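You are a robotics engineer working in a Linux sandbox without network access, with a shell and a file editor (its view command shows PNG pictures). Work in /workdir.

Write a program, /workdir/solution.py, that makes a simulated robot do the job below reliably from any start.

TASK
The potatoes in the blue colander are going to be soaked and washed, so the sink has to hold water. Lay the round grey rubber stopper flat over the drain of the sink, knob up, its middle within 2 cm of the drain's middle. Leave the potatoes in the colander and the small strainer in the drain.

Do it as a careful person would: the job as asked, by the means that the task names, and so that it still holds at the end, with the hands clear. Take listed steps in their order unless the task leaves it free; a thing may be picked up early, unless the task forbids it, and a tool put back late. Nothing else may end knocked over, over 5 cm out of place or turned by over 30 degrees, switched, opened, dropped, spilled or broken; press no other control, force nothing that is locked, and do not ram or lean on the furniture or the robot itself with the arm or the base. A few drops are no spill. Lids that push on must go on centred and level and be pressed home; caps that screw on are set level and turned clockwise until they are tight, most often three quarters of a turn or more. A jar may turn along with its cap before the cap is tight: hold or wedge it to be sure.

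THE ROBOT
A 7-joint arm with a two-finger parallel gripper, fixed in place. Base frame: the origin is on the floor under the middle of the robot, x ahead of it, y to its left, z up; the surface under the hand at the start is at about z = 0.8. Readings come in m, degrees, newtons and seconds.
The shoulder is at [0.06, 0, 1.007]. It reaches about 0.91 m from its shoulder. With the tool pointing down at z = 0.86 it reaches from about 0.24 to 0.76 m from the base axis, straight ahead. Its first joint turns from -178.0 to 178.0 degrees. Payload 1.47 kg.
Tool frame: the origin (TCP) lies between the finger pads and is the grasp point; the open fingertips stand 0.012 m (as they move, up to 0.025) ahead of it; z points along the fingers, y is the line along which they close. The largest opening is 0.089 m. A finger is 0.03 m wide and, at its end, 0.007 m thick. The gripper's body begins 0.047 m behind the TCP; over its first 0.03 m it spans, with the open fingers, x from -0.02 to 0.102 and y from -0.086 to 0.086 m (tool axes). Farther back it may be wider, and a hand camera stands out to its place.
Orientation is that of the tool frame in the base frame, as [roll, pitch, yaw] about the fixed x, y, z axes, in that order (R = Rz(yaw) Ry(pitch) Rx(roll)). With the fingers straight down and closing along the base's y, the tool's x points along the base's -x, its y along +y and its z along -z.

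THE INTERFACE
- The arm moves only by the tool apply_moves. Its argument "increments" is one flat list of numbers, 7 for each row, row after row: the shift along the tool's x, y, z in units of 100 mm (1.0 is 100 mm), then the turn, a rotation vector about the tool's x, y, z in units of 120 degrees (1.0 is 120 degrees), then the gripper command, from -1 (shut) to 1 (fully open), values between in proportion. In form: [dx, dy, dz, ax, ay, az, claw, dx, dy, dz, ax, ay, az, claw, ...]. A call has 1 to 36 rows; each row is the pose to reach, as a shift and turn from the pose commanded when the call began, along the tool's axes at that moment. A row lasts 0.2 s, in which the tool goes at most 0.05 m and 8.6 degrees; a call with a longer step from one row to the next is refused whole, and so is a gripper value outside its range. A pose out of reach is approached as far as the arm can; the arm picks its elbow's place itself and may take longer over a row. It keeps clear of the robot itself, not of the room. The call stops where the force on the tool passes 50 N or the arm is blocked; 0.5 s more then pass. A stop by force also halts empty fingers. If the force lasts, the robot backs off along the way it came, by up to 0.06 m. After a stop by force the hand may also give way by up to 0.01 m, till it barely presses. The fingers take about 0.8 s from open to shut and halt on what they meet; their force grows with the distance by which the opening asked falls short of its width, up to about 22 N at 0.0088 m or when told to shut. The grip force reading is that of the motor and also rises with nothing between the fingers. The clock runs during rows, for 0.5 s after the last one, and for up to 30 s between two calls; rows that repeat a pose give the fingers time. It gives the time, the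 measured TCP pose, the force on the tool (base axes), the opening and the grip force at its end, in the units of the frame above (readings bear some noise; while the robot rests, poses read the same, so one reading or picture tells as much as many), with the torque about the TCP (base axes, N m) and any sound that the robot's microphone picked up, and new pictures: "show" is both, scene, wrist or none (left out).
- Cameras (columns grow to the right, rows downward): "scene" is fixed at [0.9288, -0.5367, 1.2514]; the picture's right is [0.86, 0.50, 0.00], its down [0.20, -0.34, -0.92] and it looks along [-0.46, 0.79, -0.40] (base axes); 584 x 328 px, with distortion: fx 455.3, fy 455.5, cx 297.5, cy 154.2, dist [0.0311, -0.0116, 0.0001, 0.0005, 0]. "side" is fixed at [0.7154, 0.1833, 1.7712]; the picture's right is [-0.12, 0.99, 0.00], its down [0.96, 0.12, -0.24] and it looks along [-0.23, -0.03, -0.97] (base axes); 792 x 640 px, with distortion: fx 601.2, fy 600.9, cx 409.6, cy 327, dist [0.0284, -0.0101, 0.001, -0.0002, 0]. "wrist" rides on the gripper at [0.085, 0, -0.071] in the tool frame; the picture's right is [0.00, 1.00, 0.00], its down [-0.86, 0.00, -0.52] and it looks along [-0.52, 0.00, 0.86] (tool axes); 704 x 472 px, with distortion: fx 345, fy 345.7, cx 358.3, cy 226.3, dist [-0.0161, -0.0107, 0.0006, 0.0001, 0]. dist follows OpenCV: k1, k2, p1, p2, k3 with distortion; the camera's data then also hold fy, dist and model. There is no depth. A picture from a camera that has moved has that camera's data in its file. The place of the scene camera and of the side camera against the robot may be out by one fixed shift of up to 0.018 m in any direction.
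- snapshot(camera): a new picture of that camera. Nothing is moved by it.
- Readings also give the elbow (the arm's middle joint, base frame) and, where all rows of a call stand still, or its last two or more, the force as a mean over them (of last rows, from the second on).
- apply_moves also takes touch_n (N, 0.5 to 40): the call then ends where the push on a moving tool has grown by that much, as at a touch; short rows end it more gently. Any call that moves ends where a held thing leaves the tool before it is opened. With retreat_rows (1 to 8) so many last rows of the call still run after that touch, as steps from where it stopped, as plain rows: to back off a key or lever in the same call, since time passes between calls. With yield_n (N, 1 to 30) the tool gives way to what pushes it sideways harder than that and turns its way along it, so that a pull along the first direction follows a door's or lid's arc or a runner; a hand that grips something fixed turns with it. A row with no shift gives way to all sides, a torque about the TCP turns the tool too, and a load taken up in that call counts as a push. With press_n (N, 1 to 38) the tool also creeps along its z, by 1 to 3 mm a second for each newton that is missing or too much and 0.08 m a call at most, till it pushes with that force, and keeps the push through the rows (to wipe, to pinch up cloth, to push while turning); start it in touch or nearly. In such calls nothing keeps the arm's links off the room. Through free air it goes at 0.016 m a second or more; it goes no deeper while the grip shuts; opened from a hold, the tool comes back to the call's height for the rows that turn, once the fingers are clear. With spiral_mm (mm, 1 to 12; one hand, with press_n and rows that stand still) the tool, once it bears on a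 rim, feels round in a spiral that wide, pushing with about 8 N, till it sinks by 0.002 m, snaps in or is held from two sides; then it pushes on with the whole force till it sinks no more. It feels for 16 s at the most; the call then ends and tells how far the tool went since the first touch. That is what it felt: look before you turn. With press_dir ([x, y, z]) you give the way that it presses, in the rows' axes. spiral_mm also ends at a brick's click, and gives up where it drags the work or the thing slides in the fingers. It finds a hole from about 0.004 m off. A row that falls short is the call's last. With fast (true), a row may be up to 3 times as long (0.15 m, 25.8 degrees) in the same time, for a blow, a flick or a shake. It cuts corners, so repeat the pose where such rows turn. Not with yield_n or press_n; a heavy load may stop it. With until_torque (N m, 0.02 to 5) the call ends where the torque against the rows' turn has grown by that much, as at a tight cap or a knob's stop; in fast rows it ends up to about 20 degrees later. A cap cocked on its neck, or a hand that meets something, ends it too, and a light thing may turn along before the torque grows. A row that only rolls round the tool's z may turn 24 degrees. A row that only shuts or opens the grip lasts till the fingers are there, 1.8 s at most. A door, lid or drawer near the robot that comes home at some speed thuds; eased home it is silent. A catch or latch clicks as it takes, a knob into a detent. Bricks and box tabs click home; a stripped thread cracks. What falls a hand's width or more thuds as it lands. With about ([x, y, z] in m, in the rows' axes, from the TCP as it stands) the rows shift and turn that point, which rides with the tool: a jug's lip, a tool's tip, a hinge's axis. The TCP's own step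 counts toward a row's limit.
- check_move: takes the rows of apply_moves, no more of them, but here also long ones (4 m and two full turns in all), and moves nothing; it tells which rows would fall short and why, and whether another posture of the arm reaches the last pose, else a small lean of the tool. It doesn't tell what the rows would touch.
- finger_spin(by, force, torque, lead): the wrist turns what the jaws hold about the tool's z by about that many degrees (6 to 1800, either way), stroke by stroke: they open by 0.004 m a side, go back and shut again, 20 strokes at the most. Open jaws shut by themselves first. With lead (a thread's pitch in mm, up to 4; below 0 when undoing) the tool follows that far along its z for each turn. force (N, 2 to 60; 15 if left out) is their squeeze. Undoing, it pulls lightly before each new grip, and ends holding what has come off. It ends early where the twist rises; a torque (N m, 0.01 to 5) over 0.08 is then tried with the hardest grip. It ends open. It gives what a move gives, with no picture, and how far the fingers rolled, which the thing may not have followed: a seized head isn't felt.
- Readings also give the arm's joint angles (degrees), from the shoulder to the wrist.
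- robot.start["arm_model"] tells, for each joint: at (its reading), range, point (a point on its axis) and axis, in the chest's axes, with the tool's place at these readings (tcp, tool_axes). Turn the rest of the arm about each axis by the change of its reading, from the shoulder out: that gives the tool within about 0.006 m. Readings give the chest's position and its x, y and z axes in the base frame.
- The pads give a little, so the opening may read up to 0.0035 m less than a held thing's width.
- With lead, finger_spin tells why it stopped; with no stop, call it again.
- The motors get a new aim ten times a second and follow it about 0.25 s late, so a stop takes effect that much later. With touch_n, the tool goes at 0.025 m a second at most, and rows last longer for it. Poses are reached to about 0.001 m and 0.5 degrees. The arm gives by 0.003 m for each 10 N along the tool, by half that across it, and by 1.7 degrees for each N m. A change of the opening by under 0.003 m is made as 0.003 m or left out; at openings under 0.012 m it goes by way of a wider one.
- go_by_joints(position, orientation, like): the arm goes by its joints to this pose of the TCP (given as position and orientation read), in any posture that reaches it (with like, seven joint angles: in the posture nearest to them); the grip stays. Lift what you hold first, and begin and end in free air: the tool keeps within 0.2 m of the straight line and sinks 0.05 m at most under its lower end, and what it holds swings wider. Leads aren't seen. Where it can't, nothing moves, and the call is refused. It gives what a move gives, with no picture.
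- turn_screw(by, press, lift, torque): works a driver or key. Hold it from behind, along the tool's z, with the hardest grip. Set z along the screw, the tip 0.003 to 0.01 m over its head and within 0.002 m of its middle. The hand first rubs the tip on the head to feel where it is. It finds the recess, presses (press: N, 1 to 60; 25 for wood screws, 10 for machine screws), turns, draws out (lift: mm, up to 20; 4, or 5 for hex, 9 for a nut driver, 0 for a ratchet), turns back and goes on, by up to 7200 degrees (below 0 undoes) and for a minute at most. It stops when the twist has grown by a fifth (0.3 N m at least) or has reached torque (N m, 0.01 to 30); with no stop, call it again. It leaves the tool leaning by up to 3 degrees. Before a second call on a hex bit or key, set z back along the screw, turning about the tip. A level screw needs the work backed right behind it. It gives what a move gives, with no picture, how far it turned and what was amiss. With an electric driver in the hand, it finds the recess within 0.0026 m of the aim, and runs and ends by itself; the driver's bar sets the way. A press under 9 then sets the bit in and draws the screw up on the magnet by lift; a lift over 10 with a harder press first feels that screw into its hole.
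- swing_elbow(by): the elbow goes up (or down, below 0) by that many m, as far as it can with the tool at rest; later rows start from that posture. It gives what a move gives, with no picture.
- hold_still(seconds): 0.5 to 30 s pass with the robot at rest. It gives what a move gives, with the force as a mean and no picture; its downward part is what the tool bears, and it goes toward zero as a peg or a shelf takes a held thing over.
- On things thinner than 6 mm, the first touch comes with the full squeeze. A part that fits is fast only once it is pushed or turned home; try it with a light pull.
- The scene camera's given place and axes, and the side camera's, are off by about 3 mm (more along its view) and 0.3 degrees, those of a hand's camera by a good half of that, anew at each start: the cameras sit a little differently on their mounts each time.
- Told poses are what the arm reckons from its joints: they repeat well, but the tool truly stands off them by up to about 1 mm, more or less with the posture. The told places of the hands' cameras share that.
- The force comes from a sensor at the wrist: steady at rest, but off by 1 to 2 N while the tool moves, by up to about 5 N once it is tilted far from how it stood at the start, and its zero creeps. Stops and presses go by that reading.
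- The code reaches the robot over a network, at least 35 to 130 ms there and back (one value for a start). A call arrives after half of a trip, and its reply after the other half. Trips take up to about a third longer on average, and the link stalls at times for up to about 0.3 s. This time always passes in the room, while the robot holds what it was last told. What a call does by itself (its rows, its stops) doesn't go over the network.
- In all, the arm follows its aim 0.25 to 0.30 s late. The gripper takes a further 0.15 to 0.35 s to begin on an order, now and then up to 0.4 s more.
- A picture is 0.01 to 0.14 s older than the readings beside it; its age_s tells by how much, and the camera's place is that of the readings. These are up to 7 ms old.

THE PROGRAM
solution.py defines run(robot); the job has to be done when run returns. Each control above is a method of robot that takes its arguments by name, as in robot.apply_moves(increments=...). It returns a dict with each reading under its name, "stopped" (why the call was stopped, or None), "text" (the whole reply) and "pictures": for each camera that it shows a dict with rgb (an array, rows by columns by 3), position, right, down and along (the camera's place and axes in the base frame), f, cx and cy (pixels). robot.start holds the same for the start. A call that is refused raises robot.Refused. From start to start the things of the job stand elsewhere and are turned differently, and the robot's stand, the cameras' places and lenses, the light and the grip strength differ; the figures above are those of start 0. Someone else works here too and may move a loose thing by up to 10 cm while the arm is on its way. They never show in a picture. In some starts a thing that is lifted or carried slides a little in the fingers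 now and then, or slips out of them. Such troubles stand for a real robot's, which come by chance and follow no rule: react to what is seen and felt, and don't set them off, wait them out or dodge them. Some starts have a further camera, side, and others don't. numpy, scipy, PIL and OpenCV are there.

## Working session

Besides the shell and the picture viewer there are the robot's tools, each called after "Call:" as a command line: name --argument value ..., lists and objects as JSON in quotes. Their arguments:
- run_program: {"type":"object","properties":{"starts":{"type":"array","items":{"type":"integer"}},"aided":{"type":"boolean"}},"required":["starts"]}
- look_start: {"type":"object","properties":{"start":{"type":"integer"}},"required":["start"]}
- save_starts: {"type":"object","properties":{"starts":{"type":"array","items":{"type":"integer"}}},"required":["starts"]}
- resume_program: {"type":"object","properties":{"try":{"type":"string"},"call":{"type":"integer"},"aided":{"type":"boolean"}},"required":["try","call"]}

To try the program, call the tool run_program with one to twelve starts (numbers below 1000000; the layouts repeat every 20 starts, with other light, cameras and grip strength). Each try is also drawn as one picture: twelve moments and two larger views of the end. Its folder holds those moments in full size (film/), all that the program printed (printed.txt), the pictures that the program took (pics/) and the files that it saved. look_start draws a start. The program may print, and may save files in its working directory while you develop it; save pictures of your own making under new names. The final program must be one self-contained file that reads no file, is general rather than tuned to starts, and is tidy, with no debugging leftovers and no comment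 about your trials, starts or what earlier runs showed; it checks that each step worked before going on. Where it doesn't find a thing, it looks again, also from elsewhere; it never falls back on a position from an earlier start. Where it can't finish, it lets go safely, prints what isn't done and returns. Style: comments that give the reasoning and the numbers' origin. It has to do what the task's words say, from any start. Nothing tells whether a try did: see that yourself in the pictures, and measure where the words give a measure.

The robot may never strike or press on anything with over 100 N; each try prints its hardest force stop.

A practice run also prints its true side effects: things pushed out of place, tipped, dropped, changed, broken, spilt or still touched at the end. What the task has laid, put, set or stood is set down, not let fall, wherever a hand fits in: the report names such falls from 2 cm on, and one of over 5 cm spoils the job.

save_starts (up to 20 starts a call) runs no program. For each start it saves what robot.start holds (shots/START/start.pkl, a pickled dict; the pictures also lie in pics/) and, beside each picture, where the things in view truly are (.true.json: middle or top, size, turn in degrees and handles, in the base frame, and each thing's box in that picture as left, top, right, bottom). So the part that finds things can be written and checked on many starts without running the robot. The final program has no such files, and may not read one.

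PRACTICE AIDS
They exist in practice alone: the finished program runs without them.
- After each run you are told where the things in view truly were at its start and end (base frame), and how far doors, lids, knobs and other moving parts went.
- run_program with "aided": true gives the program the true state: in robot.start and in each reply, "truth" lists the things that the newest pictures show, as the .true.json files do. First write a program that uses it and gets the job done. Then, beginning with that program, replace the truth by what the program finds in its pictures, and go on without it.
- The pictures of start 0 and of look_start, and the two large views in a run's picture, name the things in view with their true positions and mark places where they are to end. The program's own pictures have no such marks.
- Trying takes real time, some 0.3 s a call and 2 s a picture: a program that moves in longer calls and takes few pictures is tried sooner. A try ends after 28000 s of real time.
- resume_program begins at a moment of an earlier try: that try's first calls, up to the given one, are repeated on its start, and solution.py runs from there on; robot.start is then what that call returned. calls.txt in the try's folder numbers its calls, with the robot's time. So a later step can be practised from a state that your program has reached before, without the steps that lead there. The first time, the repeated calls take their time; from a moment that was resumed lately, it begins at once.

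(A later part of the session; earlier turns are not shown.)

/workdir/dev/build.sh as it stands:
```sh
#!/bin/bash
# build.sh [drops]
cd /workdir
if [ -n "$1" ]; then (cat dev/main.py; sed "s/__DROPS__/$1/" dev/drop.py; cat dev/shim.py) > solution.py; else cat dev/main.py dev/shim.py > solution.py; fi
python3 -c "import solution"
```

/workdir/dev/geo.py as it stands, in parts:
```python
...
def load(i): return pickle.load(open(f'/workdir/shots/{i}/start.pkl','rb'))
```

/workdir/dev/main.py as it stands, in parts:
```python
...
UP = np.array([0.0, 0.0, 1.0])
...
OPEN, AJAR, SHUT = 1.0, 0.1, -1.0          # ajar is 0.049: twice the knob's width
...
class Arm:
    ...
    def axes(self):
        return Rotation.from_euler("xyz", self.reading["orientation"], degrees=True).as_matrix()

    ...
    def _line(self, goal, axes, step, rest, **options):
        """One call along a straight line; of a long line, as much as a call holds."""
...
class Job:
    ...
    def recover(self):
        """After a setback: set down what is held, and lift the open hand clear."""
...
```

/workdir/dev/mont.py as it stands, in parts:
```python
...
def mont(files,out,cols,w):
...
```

Call:
run_program --starts '[52312,7713,90414,31415,27196,648017,4458,999999,20200,333301,8605,77708]'

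```text
start 52312: the program ran to its end; ended at 155 s after 92 calls; force stops 0; side effects: none; picture: runs/012_start52312/film.png
truly, at the start (base frame, m): sink stopper middle [0.338, 0.152, 0.813], turned -92.0 degrees; sink top [0.811, 0.214, 0.65], turned -90.0 degrees; potato middle [0.584, -0.22, 0.827], turned -90.0 degrees; blue colander middle [0.651, -0.196, 0.86], turned -90.0 degrees; potato middle [0.611, -0.137, 0.831], turned -90.0 degrees; potato middle [0.655, -0.272, 0.83], turned -90.0 degrees; potato middle [0.702, -0.136, 0.826], turned -89.0 degrees; nail brush middle [0.53, -0.47, 0.817], turned -75.0 degrees; potato middle [0.722, -0.223, 0.832], turned -90.0 degrees
truly, at the end (base frame, m): sink stopper middle [0.803, 0.226, 0.663], turned 73.0 degrees; sink top [0.811, 0.214, 0.65], turned -90.0 degrees; tap lever middle [0.915, 0.377, 0.852], turned to 0.0 degrees (shut 0.0, open 28.0); mixer ring middle [0.924, 0.391, 0.843], turned to 12.0 degrees (shut 60.0, open -30.0); strainer bail middle [0.825, 0.227, 0.638], turned to -0.0 degrees (shut 0.0, open 180.0); chilli stalk middle [0.789, 0.321, 0.651], turned -128.0 degrees; carrot scrap middle [0.804, 0.227, 0.622], turned -163.0 degrees; onion scrap middle [0.807, 0.209, 0.622], turned -167.0 degrees; potato peel middle [0.799, 0.245, 0.622], turned -163.0 degrees; potato peel middle [0.79, 0.215, 0.619], turned 125.0 degrees; leek scrap middle [0.803, 0.229, 0.619], turned 128.0 degrees; onion scrap middle [0.789, 0.235, 0.616], turned 59.0 degrees; garlic scrap middle [0.804, 0.227, 0.616], turned 62.0 degrees; onion scrap middle [0.819, 0.238, 0.619], turned 122.0 degrees; potato peel middle [0.788, 0.353, 0.651], turned -40.0 degrees; potato peel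 middle [0.819, 0.217, 0.616], turned 57.0 degrees
truly, parts that move: tap spout turns from -35 (shut) to 35 (open) degrees: 0 at the start, 0 to 0 on the way, 0 at the end; tap lever turns from 0 (shut) to 28 (open) degrees: 0 at the start, 0 to 0 on the way, 0 at the end; mixer ring turns from 60 (shut) to -30 (open) degrees: 12 at the start, 12 to 12 on the way, 12 at the end; strainer bail turns from 0 (shut) to 180 (open) degrees: -0 at the start, -0 to -0 on the way, -0 at the end; left oil jug flap turns from 0 (shut) to 70 (open) degrees: -0 at the start, -0 to -0 on the way, -0 at the end
Setback: a move was stopped: stopped in row 5: the held thing left the tool; the commanded pose is now the measured one
Setback: a move was stopped: stopped in row 4: the held thing left the tool; the commanded pose is now the measured one
Setback: a move was stopped: stopped in row 5: the held thing left the tool; the commanded pose is now the measured one
Setback: a move was stopped: stopped in row 11: the held thing left the tool; the commanded pose is now the measured one
The stopper lies on the drain, 1 mm off its middle.

start 7713: the program ran to its end; ended at 55 s after 28 calls; force stops 0; side effects: none; picture: runs/012_start7713/film.png
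truly, at the start (base frame, m): sink stopper middle [0.265, 0.197, 0.813], turned 88.0 degrees; sink top [0.811, 0.164, 0.65], turned -90.0 degrees; potato middle [0.611, -0.187, 0.831], turned -90.0 degrees; potato middle [0.584, -0.27, 0.827], turned -90.0 degrees; blue colander middle [0.651, -0.246, 0.86], turned -90.0 degrees; potato middle [0.702, -0.186, 0.826], turned -89.0 degrees; potato middle [0.654, -0.322, 0.83], turned -90.0 degrees
truly, at the end (base frame, m): sink stopper middle [0.805, 0.177, 0.663], turned 168.0 degrees; sink top [0.811, 0.164, 0.65], turned -90.0 degrees; tap lever middle [0.915, 0.327, 0.852], turned to 0.0 degrees (shut 0.0, open 28.0); mixer ring middle [0.924, 0.341, 0.843], turned to 12.0 degrees (shut 60.0, open -30.0); strainer bail middle [0.825, 0.177, 0.638], turned to -0.0 degrees (shut 0.0, open 180.0); chilli stalk middle [0.789, 0.271, 0.651], turned -128.0 degrees; carrot scrap middle [0.804, 0.176, 0.622], turned -163.0 degrees; potato peel middle [0.799, 0.195, 0.622], turned -163.0 degrees; onion scrap middle [0.807, 0.159, 0.622], turned -167.0 degrees; potato peel middle [0.79, 0.165, 0.619], turned 125.0 degrees; leek scrap middle [0.803, 0.178, 0.619], turned 128.0 degrees; onion scrap middle [0.789, 0.185, 0.616], turned 59.0 degrees; garlic scrap middle [0.804, 0.176, 0.616], turned 62.0 degrees; onion scrap middle [0.819, 0.188, 0.619], turned 122.0 degrees; potato peel middle [0.788, 0.303, 0.651], turned -40.0 degrees; potato peel middle [0.819, 0.167, 0.616], turned 57.0 degrees
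truly, parts that move: tap spout turns from -35 (shut) to 35 (open) degrees: 0 at the start, 0 to 0 on the way, 0 at the end; tap lever turns from 0 (shut) to 28 (open) degrees: 0 at the start, 0 to 0 on the way, 0 at the end; mixer ring turns from 60 (shut) to -30 (open) degrees: 12 at the start, 12 to 12 on the way, 12 at the end; strainer bail turns from 0 (shut) to 180 (open) degrees: -0 at the start, -0 to -0 on the way, -0 at the end
The stopper lies on the drain, 0 mm off its middle.

start 90414: the program ran to its end; ended at 56 s after 28 calls; force stops 0; side effects: none; picture: runs/012_start90414/film.png
truly, at the start (base frame, m): sink stopper middle [0.319, 0.014, 0.813], turned -178.0 degrees; sink top [0.811, 0.164, 0.65], turned -90.0 degrees; potato middle [0.584, -0.27, 0.827], turned -90.0 degrees; potato middle [0.611, -0.187, 0.831], turned -90.0 degrees; blue colander middle [0.651, -0.246, 0.86], turned -90.0 degrees; potato middle [0.654, -0.322, 0.83], turned -90.0 degrees; potato middle [0.702, -0.186, 0.826], turned -89.0 degrees; potato middle [0.722, -0.273, 0.832], turned -90.0 degrees; nail brush middle [0.53, -0.52, 0.817], turned -75.0 degrees
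truly, at the end (base frame, m): sink stopper middle [0.804, 0.177, 0.663], turned -57.0 degrees; sink top [0.811, 0.164, 0.65], turned -90.0 degrees; tap lever middle [0.915, 0.327, 0.852], turned to 0.0 degrees (shut 0.0, open 28.0); mixer ring middle [0.924, 0.341, 0.843], turned to 12.0 degrees (shut 60.0, open -30.0); strainer bail middle [0.825, 0.177, 0.638], turned to -0.0 degrees (shut 0.0, open 180.0); chilli stalk middle [0.789, 0.271, 0.651], turned -128.0 degrees; carrot scrap middle [0.804, 0.176, 0.622], turned -163.0 degrees; potato peel middle [0.799, 0.195, 0.622], turned -163.0 degrees; onion scrap middle [0.807, 0.159, 0.622], turned -167.0 degrees; potato peel middle [0.79, 0.165, 0.619], turned 125.0 degrees; leek scrap middle [0.803, 0.178, 0.619], turned 128.0 degrees; onion scrap middle [0.789, 0.185, 0.616], turned 59.0 degrees; garlic scrap middle [0.804, 0.176, 0.616], turned 62.0 degrees; onion scrap middle [0.819, 0.188, 0.619], turned 122.0 degrees; potato peel middle [0.788, 0.303, 0.651], turned -40.0 degrees; potato peel middle [0.819, 0.167, 0.616], turned 57.0 degrees
truly, parts that move: tap spout turns from -35 (shut) to 35 (open) degrees: 0 at the start, 0 to 0 on the way, 0 at the end; tap lever turns from 0 (shut) to 28 (open) degrees: 0 at the start, 0 to 0 on the way, 0 at the end; mixer ring turns from 60 (shut) to -30 (open) degrees: 12 at the start, 12 to 12 on the way, 12 at the end; strainer bail turns from 0 (shut) to 180 (open) degrees: -0 at the start, -0 to -0 on the way, -0 at the end
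The stopper lies on the drain, 1 mm off its middle.

start 31415: the program ran to its end; ended at 55 s after 28 calls; force stops 0; side effects: none; picture: runs/012_start31415/film.png
truly, at the start (base frame, m): sink stopper middle [0.311, 0.058, 0.813], turned 3.0 degrees; sink top [0.811, 0.164, 0.65], turned -90.0 degrees; potato middle [0.584, -0.27, 0.827], turned -90.0 degrees; potato middle [0.611, -0.187, 0.831], turned -90.0 degrees; blue colander middle [0.651, -0.246, 0.86], turned -90.0 degrees; potato middle [0.654, -0.322, 0.83], turned -90.0 degrees; potato middle [0.702, -0.186, 0.826], turned -89.0 degrees; potato middle [0.722, -0.273, 0.832], turned -90.0 degrees; nail brush middle [0.53, -0.52, 0.817], turned -75.0 degrees
truly, at the end (base frame, m): sink stopper middle [0.806, 0.175, 0.663], turned 114.0 degrees; sink top [0.811, 0.164, 0.65], turned -90.0 degrees; tap lever middle [0.915, 0.327, 0.852], turned to 0.0 degrees (shut 0.0, open 28.0); mixer ring middle [0.924, 0.341, 0.843], turned to 12.0 degrees (shut 60.0, open -30.0); strainer bail middle [0.825, 0.177, 0.638], turned to -0.0 degrees (shut 0.0, open 180.0); chilli stalk middle [0.789, 0.271, 0.651], turned -128.0 degrees; carrot scrap middle [0.804, 0.176, 0.622], turned -163.0 degrees; onion scrap middle [0.807, 0.159, 0.622], turned -167.0 degrees; potato peel middle [0.799, 0.195, 0.622], turned -163.0 degrees; potato peel middle [0.79, 0.165, 0.619], turned 125.0 degrees; leek scrap middle [0.803, 0.178, 0.619], turned 128.0 degrees; onion scrap middle [0.789, 0.185, 0.616], turned 59.0 degrees; garlic scrap middle [0.804, 0.176, 0.616], turned 62.0 degrees; onion scrap middle [0.819, 0.188, 0.619], turned 122.0 degrees; potato peel middle [0.788, 0.303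, 0.651], turned -40.0 degrees; potato peel middle [0.819, 0.167, 0.616], turned 57.0 degrees
truly, parts that move: tap spout turns from -35 (shut) to 35 (open) degrees: 0 at the start, 0 to 0 on the way, 0 at the end; tap lever turns from 0 (shut) to 28 (open) degrees: 0 at the start, 0 to 0 on the way, 0 at the end; mixer ring turns from 60 (shut) to -30 (open) degrees: 12 at the start, 12 to 12 on the way, 12 at the end; strainer bail turns from 0 (shut) to 180 (open) degrees: -0 at the start, -0 to -0 on the way, -0 at the end
The stopper lies on the drain, 1 mm off its middle.

start 27196: the program ran to its end; ended at 59 s after 32 calls; force stops 0; side effects: none; picture: runs/012_start27196/film.png
truly, at the start (base frame, m): sink stopper middle [0.439, 0.283, 0.813], turned -87.0 degrees; sink top [0.811, 0.164, 0.65], turned -90.0 degrees
truly, at the end (base frame, m): sink stopper middle [0.803, 0.176, 0.663], turned -107.0 degrees; sink top [0.811, 0.164, 0.65], turned -90.0 degrees; tap lever middle [0.915, 0.327, 0.852], turned to 0.0 degrees (shut 0.0, open 28.0); mixer ring middle [0.924, 0.341, 0.843], turned to 12.0 degrees (shut 60.0, open -30.0); strainer bail middle [0.825, 0.177, 0.638], turned to -0.0 degrees (shut 0.0, open 180.0); chilli stalk middle [0.789, 0.271, 0.651], turned -128.0 degrees; potato peel middle [0.788, 0.303, 0.651], turned -40.0 degrees; drain strainer middle [0.804, 0.177, 0.619], turned -90.0 degrees; herb scrap middle [0.747, 0.339, 0.651], turned -80.0 degrees; scouring sponge middle [1.04, 0.095, 0.815]; tap spout middle [0.926, 0.342, 1.039], turned to 0.0 degrees (shut -35.0, open 35.0); dish soap jug middle [1.073, 0.252, 0.928], turned -87.0 degrees; wrapped straw middle [0.915, 0.48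, 0.811], turned -91.0 degrees; glass oil jug middle [1.051, -0.041, 0.884], turned -78.0 degrees; jug top middle [1.029, -0.046, 0.942], turned -78.0 degrees; potato middle [0.702, -0.186, 0.826], turned -89.0 degrees
truly, parts that move: tap spout turns from -35 (shut) to 35 (open) degrees: 0 at the start, 0 to 0 on the way, 0 at the end; tap lever turns from 0 (shut) to 28 (open) degrees: 0 at the start, 0 to 0 on the way, 0 at the end; mixer ring turns from 60 (shut) to -30 (open) degrees: 12 at the start, 12 to 12 on the way, 12 at the end; strainer bail turns from 0 (shut) to 180 (open) degrees: -0 at the start, -0 to -0 on the way, -0 at the end; lemon soap pump slides from 0 (shut) to 17 (open) mm: -0 at the start, -0 to -0 on the way, -0 at the end; turntable tray turns from 0 (shut) to 360 (open) degrees: -0 at the start, -0 to -0 on the way, -0 at the end; left sink cupboard door turns from 0 (shut) to 108 (open) degrees: 0 at the start, 0 to 0 on the way, 0 at the end; left oil jug flap turns from 0 (shut) to 70 (open) degrees: -0 at the start, -0 to -0 on the way, -0 at the end
The stopper lies on the drain, 1 mm off its middle.

start 648017: the program ran to its end; ended at 56 s after 28 calls; force stops 0; side effects: none; picture: runs/012_start648017/film.png
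truly, at the start (base frame, m): sink stopper middle [0.248, 0.079, 0.813], turned -178.0 degrees; sink top [0.811, 0.164, 0.65], turned -90.0 degrees
truly, at the end (base frame, m): sink stopper middle [0.804, 0.178, 0.663], turned -77.0 degrees; sink top [0.811, 0.164, 0.65], turned -90.0 degrees; tap lever middle [0.915, 0.327, 0.852], turned to 0.0 degrees (shut 0.0, open 28.0); mixer ring middle [0.924, 0.341, 0.843], turned to 12.0 degrees (shut 60.0, open -30.0); strainer bail middle [0.825, 0.177, 0.638], turned to -0.0 degrees (shut 0.0, open 180.0); chilli stalk middle [0.789, 0.271, 0.651], turned -128.0 degrees; carrot scrap middle [0.804, 0.176, 0.622], turned -163.0 degrees; potato peel middle [0.799, 0.195, 0.622], turned -163.0 degrees; onion scrap middle [0.807, 0.159, 0.622], turned -167.0 degrees; potato peel middle [0.79, 0.165, 0.619], turned 125.0 degrees; leek scrap middle [0.803, 0.178, 0.619], turned 128.0 degrees; onion scrap middle [0.789, 0.185, 0.616], turned 59.0 degrees; onion scrap middle [0.819, 0.188, 0.619], turned 122.0 degrees; garlic scrap middle [0.804, 0.176, 0.616], turned 62.0 degrees; potato peel middle [0.788, 0.303, 0.651], turned -40.0 degrees; potato peel middle [0.819, 0.167, 0.616], turned 57.0 degrees
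truly, parts that move: tap spout turns from -35 (shut) to 35 (open) degrees: 0 at the start, 0 to 0 on the way, 0 at the end; tap lever turns from 0 (shut) to 28 (open) degrees: 0 at the start, 0 to 0 on the way, 0 at the end; mixer ring turns from 60 (shut) to -30 (open) degrees: 12 at the start, 12 to 12 on the way, 12 at the end; strainer bail turns from 0 (shut) to 180 (open) degrees: -0 at the start, -0 to -0 on the way, -0 at the end
The stopper lies on the drain, 0 mm off its middle.

start 4458: the program ran to its end; ended at 56 s after 28 calls; force stops 0; side effects: none; picture: runs/012_start4458/film.png
truly, at the start (base frame, m): sink stopper middle [0.407, 0.041, 0.813], turned -178.0 degrees; sink top [0.811, 0.164, 0.65], turned -90.0 degrees; potato middle [0.584, -0.27, 0.827], turned -90.0 degrees; blue colander middle [0.651, -0.246, 0.86], turned -90.0 degrees; potato middle [0.611, -0.187, 0.831], turned -90.0 degrees; potato middle [0.654, -0.322, 0.83], turned -90.0 degrees; potato middle [0.702, -0.186, 0.826], turned -89.0 degrees; potato middle [0.722, -0.273, 0.832], turned -90.0 degrees; nail brush middle [0.53, -0.52, 0.817], turned -75.0 degrees
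truly, at the end (base frame, m): sink stopper middle [0.807, 0.179, 0.663], turned -61.0 degrees; sink top [0.811, 0.164, 0.65], turned -90.0 degrees; tap lever middle [0.915, 0.327, 0.852], turned to 0.0 degrees (shut 0.0, open 28.0); mixer ring middle [0.924, 0.341, 0.843], turned to 12.0 degrees (shut 60.0, open -30.0); strainer bail middle [0.825, 0.177, 0.638], turned to -0.0 degrees (shut 0.0, open 180.0); chilli stalk middle [0.789, 0.271, 0.651], turned -128.0 degrees; carrot scrap middle [0.804, 0.176, 0.622], turned -163.0 degrees; potato peel middle [0.799, 0.195, 0.622], turned -163.0 degrees; onion scrap middle [0.807, 0.159, 0.622], turned -167.0 degrees; potato peel middle [0.79, 0.165, 0.619], turned 125.0 degrees; leek scrap middle [0.803, 0.178, 0.619], turned 128.0 degrees; onion scrap middle [0.789, 0.185, 0.616], turned 59.0 degrees; onion scrap middle [0.819, 0.188, 0.619], turned 122.0 degrees; garlic scrap middle [0.804, 0.176, 0.616], turned 62.0 degrees; potato peel middle [0.788, 0.303, 0.651], turned -40.0 degrees; potato peel middle [0.819, 0.167, 0.616], turned 57.0 degrees
truly, parts that move: tap spout turns from -35 (shut) to 35 (open) degrees: 0 at the start, 0 to 0 on the way, 0 at the end; tap lever turns from 0 (shut) to 28 (open) degrees: 0 at the start, 0 to 0 on the way, 0 at the end; mixer ring turns from 60 (shut) to -30 (open) degrees: 12 at the start, 12 to 12 on the way, 12 at the end; strainer bail turns from 0 (shut) to 180 (open) degrees: -0 at the start, -0 to -0 on the way, -0 at the end; right sink cupboard door turns from 0 (shut) to 108 (open) degrees: 0 at the start, 0 to 0 on the way, 0 at the end
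The stopper lies on the drain, 3 mm off its middle.

start 999999: the program ran to its end; ended at 88 s after 47 calls; force stops 0; side effects: none; picture: runs/012_start999999/film.png
truly, at the start (base frame, m): sink stopper middle [0.332, 0.047, 0.813], turned -179.0 degrees; sink top [0.811, 0.164, 0.65], turned -90.0 degrees; potato middle [0.611, -0.187, 0.831], turned -90.0 degrees
truly, at the end (base frame, m): sink stopper middle [0.803, 0.179, 0.663], turned -65.0 degrees; sink top [0.811, 0.164, 0.65], turned -90.0 degrees; tap lever middle [0.915, 0.327, 0.852], turned to 0.0 degrees (shut 0.0, open 28.0); strainer bail middle [0.825, 0.177, 0.638], turned to -0.0 degrees (shut 0.0, open 180.0); chilli stalk middle [0.789, 0.271, 0.651], turned -128.0 degrees; carrot scrap middle [0.804, 0.176, 0.622], turned -163.0 degrees; potato peel middle [0.799, 0.195, 0.622], turned -163.0 degrees; onion scrap middle [0.807, 0.159, 0.622], turned -167.0 degrees; potato peel middle [0.79, 0.165, 0.619], turned 125.0 degrees; leek scrap middle [0.803, 0.178, 0.619], turned 128.0 degrees; onion scrap middle [0.789, 0.185, 0.616], turned 59.0 degrees; garlic scrap middle [0.804, 0.176, 0.616], turned 62.0 degrees; onion scrap middle [0.819, 0.188, 0.619], turned 122.0 degrees; potato peel middle [0.788, 0.303, 0.651], turned -40.0 degrees; potato peel middle [0.819, 0.167, 0.616], turned 57.0 degrees; leek scrap middle [0.806, 0.177, 0.613], turned -9.0 degrees
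truly, parts that move: tap spout turns from -35 (shut) to 35 (open) degrees: 0 at the start, 0 to 0 on the way, 0 at the end; tap lever turns from 0 (shut) to 28 (open) degrees: 0 at the start, 0 to 0 on the way, 0 at the end; mixer ring turns from 60 (shut) to -30 (open) degrees: 12 at the start, 12 to 12 on the way, 12 at the end; strainer bail turns from 0 (shut) to 180 (open) degrees: -0 at the start, -0 to -0 on the way, -0 at the end
Setback: the stopper hung askew
The stopper lies on the drain, 2 mm off its middle.

start 20200: the program ran to its end; ended at 52 s after 28 calls; force stops 0; side effects: none; picture: runs/012_start20200/film.png
truly, at the start (base frame, m): sink stopper middle [0.397, 0.403, 0.813], turned 93.0 degrees; sink top [0.811, 0.214, 0.65], turned -90.0 degrees
truly, at the end (base frame, m): sink stopper middle [0.803, 0.227, 0.663], turned 62.0 degrees; sink top [0.811, 0.214, 0.65], turned -90.0 degrees; strainer bail middle [0.825, 0.227, 0.638], turned to -0.0 degrees (shut 0.0, open 180.0); chilli stalk middle [0.789, 0.321, 0.651], turned -128.0 degrees; carrot scrap middle [0.804, 0.226, 0.622], turned -163.0 degrees; onion scrap middle [0.807, 0.209, 0.622], turned -167.0 degrees; potato peel middle [0.79, 0.215, 0.619], turned 125.0 degrees; potato peel middle [0.799, 0.245, 0.622], turned -163.0 degrees; leek scrap middle [0.803, 0.228, 0.619], turned 128.0 degrees; onion scrap middle [0.789, 0.235, 0.616], turned 59.0 degrees; garlic scrap middle [0.804, 0.226, 0.616], turned 62.0 degrees; onion scrap middle [0.819, 0.238, 0.619], turned 122.0 degrees; onion scrap middle [0.802, 0.211, 0.613], turned -12.0 degrees; potato peel middle [0.819, 0.217, 0.616], turned 57.0 degrees; leek scrap middle [0.806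, 0.227, 0.613], turned -9.0 degrees; potato peel middle [0.788, 0.353, 0.651], turned -40.0 degrees
truly, parts that move: tap spout turns from -35 (shut) to 35 (open) degrees: 0 at the start, 0 to 0 on the way, 0 at the end; tap lever turns from 0 (shut) to 28 (open) degrees: 0 at the start, 0 to 0 on the way, 0 at the end; mixer ring turns from 60 (shut) to -30 (open) degrees: 12 at the start, 12 to 12 on the way, 12 at the end; strainer bail turns from 0 (shut) to 180 (open) degrees: -0 at the start, -0 to -0 on the way, -0 at the end; turntable tray turns from 0 (shut) to 360 (open) degrees: -0 at the start, -0 to -0 on the way, -0 at the end
The stopper lies on the drain, 1 mm off its middle.

start 333301: the program ran to its end; ended at 56 s after 28 calls; force stops 0; side effects: none; picture: runs/012_start333301/film.png
truly, at the start (base frame, m): sink stopper middle [0.444, 0.214, 0.813], turned 87.0 degrees; sink top [0.811, 0.164, 0.65], turned -90.0 degrees; potato middle [0.611, -0.187, 0.831], turned -90.0 degrees; blue colander middle [0.651, -0.246, 0.86], turned -90.0 degrees; potato middle [0.702, -0.186, 0.826], turned -89.0 degrees; potato middle [0.584, -0.27, 0.827], turned -90.0 degrees
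truly, at the end (base frame, m): sink stopper middle [0.807, 0.179, 0.663], turned -177.0 degrees; sink top [0.811, 0.164, 0.65], turned -90.0 degrees; tap lever middle [0.915, 0.327, 0.852], turned to 0.0 degrees (shut 0.0, open 28.0); mixer ring middle [0.924, 0.341, 0.843], turned to 12.0 degrees (shut 60.0, open -30.0); strainer bail middle [0.825, 0.177, 0.638], turned to -0.0 degrees (shut 0.0, open 180.0); chilli stalk middle [0.789, 0.271, 0.651], turned -128.0 degrees; carrot scrap middle [0.804, 0.176, 0.622], turned -163.0 degrees; potato peel middle [0.799, 0.195, 0.622], turned -163.0 degrees; onion scrap middle [0.807, 0.159, 0.622], turned -167.0 degrees; potato peel middle [0.79, 0.165, 0.619], turned 125.0 degrees; leek scrap middle [0.803, 0.178, 0.619], turned 128.0 degrees; onion scrap middle [0.789, 0.185, 0.616], turned 59.0 degrees; potato peel middle [0.788, 0.303, 0.651], turned -40.0 degrees; onion scrap middle [0.819, 0.188, 0.619], turned 122.0 degrees; garlic scrap middle [0.804, 0.176, 0.616], turned 62.0 degrees; potato peel middle [0.819, 0.167, 0.616], turned 57.0 degrees
truly, parts that move: tap spout turns from -35 (shut) to 35 (open) degrees: 0 at the start, 0 to 0 on the way, 0 at the end; tap lever turns from 0 (shut) to 28 (open) degrees: 0 at the start, 0 to 0 on the way, 0 at the end; mixer ring turns from 60 (shut) to -30 (open) degrees: 12 at the start, 12 to 12 on the way, 12 at the end; strainer bail turns from 0 (shut) to 180 (open) degrees: -0 at the start, -0 to -0 on the way, -0 at the end
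The stopper lies on the drain, 5 mm off its middle.

start 8605: the program ran to its end; ended at 56 s after 28 calls; force stops 0; side effects: none; picture: runs/012_start8605/film.png
truly, at the start (base frame, m): sink stopper middle [0.395, 0.274, 0.813], turned -92.0 degrees; sink top [0.811, 0.114, 0.65], turned -90.0 degrees
truly, at the end (base frame, m): sink stopper middle [0.806, 0.129, 0.663], turned -11.0 degrees; sink top [0.811, 0.114, 0.65], turned -90.0 degrees; tap lever middle [0.915, 0.277, 0.852], turned to 0.0 degrees (shut 0.0, open 28.0); mixer ring middle [0.924, 0.291, 0.843], turned to 12.0 degrees (shut 60.0, open -30.0); strainer bail middle [0.825, 0.127, 0.638], turned to -0.0 degrees (shut 0.0, open 180.0); chilli stalk middle [0.789, 0.221, 0.651], turned -128.0 degrees; carrot scrap middle [0.804, 0.126, 0.622], turned -163.0 degrees; potato peel middle [0.799, 0.145, 0.622], turned -163.0 degrees; onion scrap middle [0.807, 0.109, 0.622], turned -167.0 degrees; potato peel middle [0.79, 0.115, 0.619], turned 125.0 degrees; leek scrap middle [0.803, 0.128, 0.619], turned 128.0 degrees; onion scrap middle [0.789, 0.135, 0.616], turned 59.0 degrees; potato peel middle [0.788, 0.253, 0.651], turned -40.0 degrees; onion scrap middle [0.819, 0.138, 0.619], turned 122.0 degrees; garlic scrap middle [0.804, 0.126, 0.616], turned 62.0 degrees; potato peel middle [0.819, 0.117, 0.616], turned 57.0 degrees
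truly, parts that move: tap spout turns from -35 (shut) to 35 (open) degrees: 0 at the start, 0 to 0 on the way, 0 at the end; tap lever turns from 0 (shut) to 28 (open) degrees: 0 at the start, 0 to 0 on the way, 0 at the end; mixer ring turns from 60 (shut) to -30 (open) degrees: 12 at the start, 12 to 12 on the way, 12 at the end; strainer bail turns from 0 (shut) to 180 (open) degrees: -0 at the start, -0 to -0 on the way, -0 at the end
The stopper lies on the drain, 1 mm off its middle.

start 77708: the program ran to its end; ended at 71 s after 37 calls; force stops 0; side effects: none; picture: runs/012_start77708/film.png
truly, at the start (base frame, m): sink stopper middle [0.46, 0.253, 0.813], turned 180.0 degrees; sink top [0.811, 0.264, 0.65], turned -90.0 degrees
truly, at the end (base frame, m): sink stopper middle [0.805, 0.276, 0.663], turned -87.0 degrees; sink top [0.811, 0.264, 0.65], turned -90.0 degrees; tap lever middle [0.915, 0.427, 0.852], turned to 0.0 degrees (shut 0.0, open 28.0); strainer bail middle [0.825, 0.277, 0.638], turned to -0.0 degrees (shut 0.0, open 180.0); chilli stalk middle [0.789, 0.371, 0.651], turned -128.0 degrees; carrot scrap middle [0.804, 0.277, 0.622], turned -163.0 degrees; onion scrap middle [0.807, 0.259, 0.622], turned -167.0 degrees; potato peel middle [0.79, 0.265, 0.619], turned 125.0 degrees; potato peel middle [0.799, 0.295, 0.622], turned -163.0 degrees; leek scrap middle [0.803, 0.279, 0.619], turned 128.0 degrees; onion scrap middle [0.789, 0.285, 0.616], turned 59.0 degrees; garlic scrap middle [0.804, 0.277, 0.616], turned 62.0 degrees; onion scrap middle [0.819, 0.288, 0.619], turned 122.0 degrees; potato peel middle [0.819, 0.267, 0.616], turned 57.0 degrees; leek scrap middle [0.806, 0.277, 0.613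], turned -9.0 degrees; potato peel middle [0.788, 0.403, 0.651], turned -40.0 degrees
truly, parts that move: tap spout turns from -35 (shut) to 35 (open) degrees: 0 at the start, 0 to 0 on the way, 0 at the end; tap lever turns from 0 (shut) to 28 (open) degrees: 0 at the start, 0 to 0 on the way, 0 at the end; mixer ring turns from 60 (shut) to -30 (open) degrees: 12 at the start, 12 to 12 on the way, 12 at the end; strainer bail turns from 0 (shut) to 180 (open) degrees: -0 at the start, -0 to -0 on the way, -0 at the end
Setback: the stopper isn't seen where it should be
The stopper lies on the drain, 1 mm off its middle.
```

```bash
cd /workdir; dev/build.sh
```

```text
(no output)
```

Call:
run_program --starts '[52312]' --aided true

```text
start 52312: the program ran to its end; ended at 53 s after 28 calls; force stops 0; side effects: none; picture: runs/013_start52312/film.png
truly, at the start (base frame, m): sink stopper middle [0.338, 0.152, 0.813], turned -92.0 degrees; sink top [0.811, 0.214, 0.65], turned -90.0 degrees; potato middle [0.584, -0.22, 0.827], turned -90.0 degrees; blue colander middle [0.651, -0.196, 0.86], turned -90.0 degrees; potato middle [0.611, -0.137, 0.831], turned -90.0 degrees; potato middle [0.655, -0.272, 0.83], turned -90.0 degrees; potato middle [0.702, -0.136, 0.826], turned -89.0 degrees; nail brush middle [0.53, -0.47, 0.817], turned -75.0 degrees; potato middle [0.722, -0.223, 0.832], turned -90.0 degrees
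truly, at the end (base frame, m): sink stopper middle [0.803, 0.225, 0.663], turned 5.0 degrees; sink top [0.811, 0.214, 0.65], turned -90.0 degrees; tap lever middle [0.915, 0.377, 0.852], turned to 0.0 degrees (shut 0.0, open 28.0); mixer ring middle [0.924, 0.391, 0.843], turned to 12.0 degrees (shut 60.0, open -30.0); strainer bail middle [0.825, 0.227, 0.638], turned to -0.0 degrees (shut 0.0, open 180.0); chilli stalk middle [0.789, 0.321, 0.651], turned -128.0 degrees; carrot scrap middle [0.804, 0.227, 0.622], turned -163.0 degrees; onion scrap middle [0.807, 0.209, 0.622], turned -167.0 degrees; potato peel middle [0.79, 0.215, 0.619], turned 125.0 degrees; potato peel middle [0.799, 0.245, 0.622], turned -163.0 degrees; leek scrap middle [0.803, 0.229, 0.619], turned 128.0 degrees; onion scrap middle [0.789, 0.235, 0.616], turned 59.0 degrees; garlic scrap middle [0.804, 0.227, 0.616], turned 62.0 degrees; onion scrap middle [0.819, 0.238, 0.619], turned 122.0 degrees; potato peel middle [0.819, 0.217, 0.616], turned 57.0 degrees; potato peel middle [0.788, 0.353, 0.651], turned -40.0 degrees
truly, parts that move: tap spout turns from -35 (shut) to 35 (open) degrees: 0 at the start, 0 to 0 on the way, 0 at the end; tap lever turns from 0 (shut) to 28 (open) degrees: 0 at the start, 0 to 0 on the way, 0 at the end; mixer ring turns from 60 (shut) to -30 (open) degrees: 12 at the start, 12 to 12 on the way, 12 at the end; strainer bail turns from 0 (shut) to 180 (open) degrees: -0 at the start, -0 to -0 on the way, -0 at the end; left oil jug flap turns from 0 (shut) to 70 (open) degrees: -0 at the start, -0 to -0 on the way, -0 at the end
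The stopper lies on the drain, 2 mm off its middle.
```

```bash
cd /workdir; cp dev/main.py solution.py; d=$(ls -d runs/*_start52312 | tail -1); echo $d; grep -E -B1 -A0 "gap 0.0(1|0| )|touch_n': 3" $d/log.txt | grep -v "^--" | sed 's/ q \[[^]]*\]//; s/drain.*//; s/the force.*//' | cut -c1-150
```

```text
runs/013_start52312
t26 mv [0.3357, 0.1558, 0.8383] [0.3358, 0.1562, 0.8381] F [0.3, -0.5, 0.2] gap 0.0488 {'touch_n': 10.0} 
t28 mv [0.3358, 0.1562, 0.8121] [0.3368, 0.1552, 0.8311] F [0.2, -0.2, 0.5] gap 0.0488 {'touch_n': 3.0} stopped in row 6: 
  spot [0.3364, 0.151, 0.8002] 
t31 mv [0.3365, 0.1556, 0.8345] [0.3365, 0.1556, 0.8345] F [0.6, -0.3, 0.3] gap 0.0156  
t33 mv [0.3365, 0.1556, 0.87] [0.3358, 0.1561, 0.8696] F [0.1, -0.4, -0.9] gap 0.0156  
t37 mv [0.5584, 0.1517, 0.87] [0.5596, 0.151, 0.8706] F [0.2, -0.1, -0.4] gap 0.0156  
t40 mv [0.7641, 0.2143, 0.87] [0.763, 0.2151, 0.8689] F [0.2, 0.1, -0.5] gap 0.0152  
t42 mv [0.798, 0.2247, 0.7189] [0.799, 0.2248, 0.7193] F [0.2, 0.1, -0.7] gap 0.0156  
t46 mv [0.799, 0.2248, 0.6643] [0.7997, 0.2247, 0.6941] F [0.7, -0.2, 0.2] gap 0.0156 {'touch_n': 4.0} stopped in row 16: 
```

```bash
cd /workdir/runs/012_start52312; awk '{printf "%s:%s%s ",$1,$2,($4=="snapshot"?"*":"")}' calls.txt; echo; python3 - <<'E'
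import json,glob,sys,cv2
sys.path.insert(0,'/workdir/dev');from mont import mont
L=[]
for f in sorted(glob.glob('pics/*wrist.json')):
    p=json.load(open(f))['position'];print(f[5:8],[round(v,3) for v in p],end='; ')
    if p[2]<0.945: L.append(f[:-4]+'png')
mont(L,'/workdir/dev/m.png',3,480)
E
```

```text
1:1.2 2:4.9 3:7.2 4:7.3* 5:9.8 6:9.8* 7:12.3 8:14.7 9:14.7* 10:18.7 11:18.8* 12:23.8 13:23.8* 14:25.8 15:27.9 16:28.9 17:28.9* 18:31.3 19:32.8 20:35.0 21:36.4 22:37.6 23:40.0 24:40.0* 25:41.2 26:41.2* 27:46.2 28:46.3* 29:49.9 30:49.9* 31:51.9 32:53.7 33:54.6 34:54.7* 35:57.1 36:58.7 37:59.8 38:62.0 39:63.4 40:64.6 41:66.8 42:66.8* 43:68.5 44:68.6* 45:73.9 46:73.9* 47:75.8 48:77.6 49:78.6 50:78.6* 51:81.0 52:82.6 53:84.8 54:86.2 55:87.3 56:89.5 57:89.6* 58:90.7 59:90.8* 60:95.8 61:95.9* 62:98.0 63:99.8 64:100.8 65:100.8* 66:103.2 67:104.8 68:107.5 69:109.9 70:111.2 71:112.6 72:115.0 73:115.0* 74:118.4 75:118.5* 76:123.5 77:123.6* 78:125.5 79:127.7 80:128.7 81:128.8* 82:131.3 83:132.9 84:136.7 85:139.7 86:142.1 87:146.8 88:149.0 89:150.5 90:152.3 91:154.5 92:154.6* 
000 [0.331, -0.201, 1.17]; 005 [0.697, 0.161, 1.119]; 007 [0.809, 0.227, 0.969]; 011 [0.565, 0.176, 1.278]; 014 [0.347, 0.096, 1.065]; 017 [0.344, 0.099, 0.963]; 022 [0.344, 0.098, 0.93]; 030 [0.344, 0.098, 1.055]; 033 [0.345, 0.11, 1.065]; 036 [0.344, 0.112, 0.963]; 038 [0.405, 0.136, 0.96]; 043 [0.403, 0.137, 0.93]; 053 [0.46, 0.135, 1.056]; 056 [0.405, 0.147, 1.065]; 059 [0.403, 0.151, 0.957]; 063 [0.403, 0.153, 0.93]; 072 [0.402, 0.153, 1.056]; 074 [0.405, 0.164, 1.065]; 077 [0.404, 0.167, 0.963]; 081 [0.404, 0.169, 0.93]; 091 [0.573, 0.164, 1.056]; 094 [0.485, 0.127, 1.065]; 096 [0.484, 0.132, 0.962]; 101 [0.484, 0.132, 0.93]; 115 [0.817, 0.23, 0.966]; 
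```

View /workdir/dev/m.png

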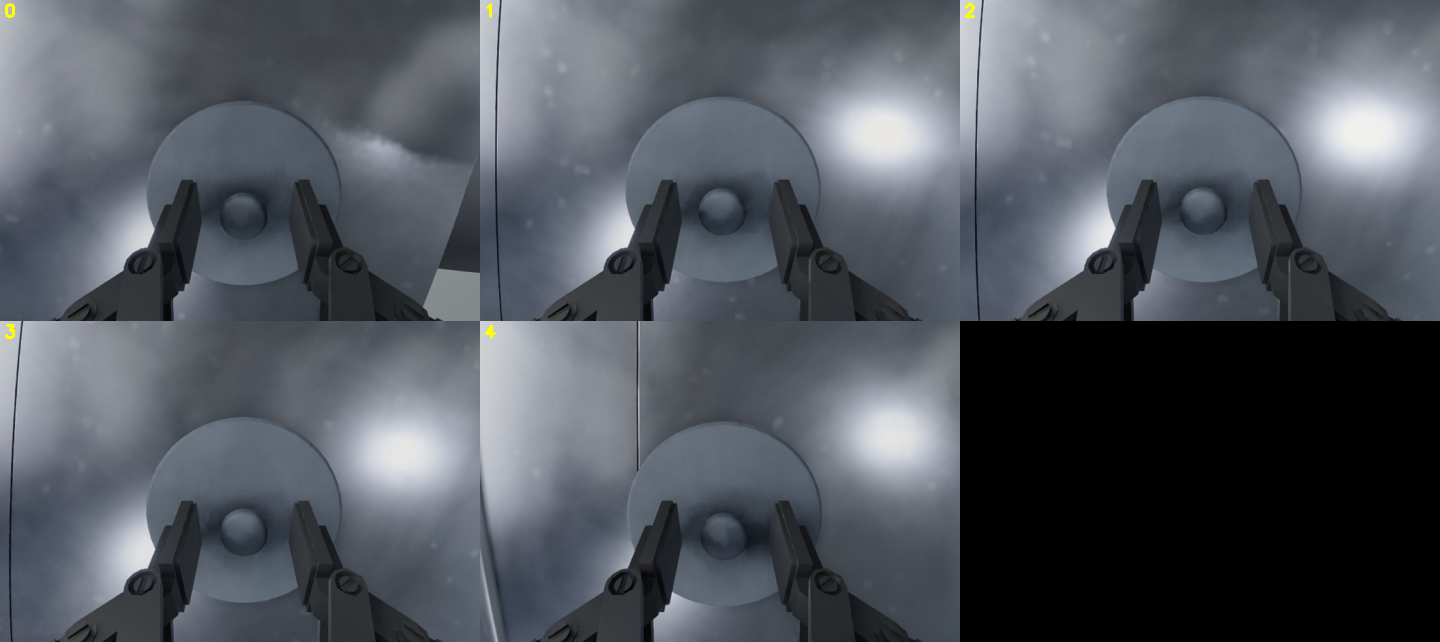

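```bash
cd /workdir; (cat dev/main.py; cat <<'E'

def run(robot):
    job=Job(robot);arm=job.arm;job.drain=np.array([0.805,0.227,0.649]);arm.claw=SHUT
    def tell(n):
        x=arm.reading;t=x.get('truth') or [];t=t['things'] if isinstance(t,dict) else t
        print(n,x['t'],x['position'][2],x['finger_gap'],x['grip_force'],x['contact_force'][2],[(np.round(arm.axes.T@(np.array(a['centre'])-arm.tcp),3).tolist(),a['tilt']) for a in t if a['name']=='sink stopper'],(x['stopped'] or '')[:40])
    tell('shut')
    for k in range(6):
        arm._line(arm.tcp+0.006*UP,arm.axes,0.01,0,show='wrist');tell(k)
    job.recover()
E
) > solution.py
```

```text
(no output)
```

Call:
resume_program --try "012_start52312" --call 18 --aided true

```text
start 52312: the program ran to its end; ended at 43 s after 10 calls; force stops 0; side effects: none; picture: runs/014_start52312/film.png
truly, at the start (base frame, m): sink stopper middle [0.338, 0.152, 0.813], turned -92.0 degrees; sink top [0.811, 0.214, 0.65], turned -90.0 degrees; potato middle [0.584, -0.22, 0.827], turned -90.0 degrees; blue colander middle [0.651, -0.196, 0.86], turned -90.0 degrees; potato middle [0.611, -0.137, 0.831], turned -90.0 degrees; potato middle [0.655, -0.272, 0.83], turned -90.0 degrees; potato middle [0.702, -0.136, 0.826], turned -89.0 degrees; nail brush middle [0.53, -0.47, 0.817], turned -75.0 degrees; potato middle [0.722, -0.223, 0.832], turned -90.0 degrees
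truly, at the end (base frame, m): sink stopper middle [0.335, 0.167, 0.813], turned -92.0 degrees; sink top [0.811, 0.214, 0.65], turned -90.0 degrees; potato middle [0.611, -0.137, 0.831], turned -90.0 degrees
truly, parts that move: tap spout turns from -35 (shut) to 35 (open) degrees: 0 at the start, 0 to 0 on the way, 0 at the end; tap lever turns from 0 (shut) to 28 (open) degrees: 0 at the start, 0 to 0 on the way, 0 at the end; mixer ring turns from 60 (shut) to -30 (open) degrees: 12 at the start, 12 to 12 on the way, 12 at the end; strainer bail turns from 0 (shut) to 180 (open) degrees: -0 at the start, -0 to -0 on the way, -0 at the end; left oil jug flap turns from 0 (shut) to 70 (open) degrees: -0 at the start, -0 to -0 on the way, -0 at the end
shut 31.3 0.8343 0.0156 27.5 0.3 [([-0.005, -0.0, 0.02], 0)] 
0 32.1 0.8401 0.0156 27.7 -1.0 [([-0.005, -0.0, 0.021], 0)] 
1 32.9 0.8462 0.0156 27.8 -0.6 [([-0.005, -0.0, 0.021], 0)] 
2 33.7 0.8522 0.0156 27.6 -0.8 [([-0.005, -0.0, 0.021], 0)] 
3 34.5 0.8582 0.012 0.7 0.1 [([-0.028, -0.001, 0.038], 0)] 
4 35.0 0.8592 0.0 22.8 0.1 [([-0.028, -0.001, 0.039], 0)] stopped in row 1: the held thing left th
5 35.8 0.8649 0.0 23.0 0.1 [([-0.03, -0.001, 0.044], 0)]
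```

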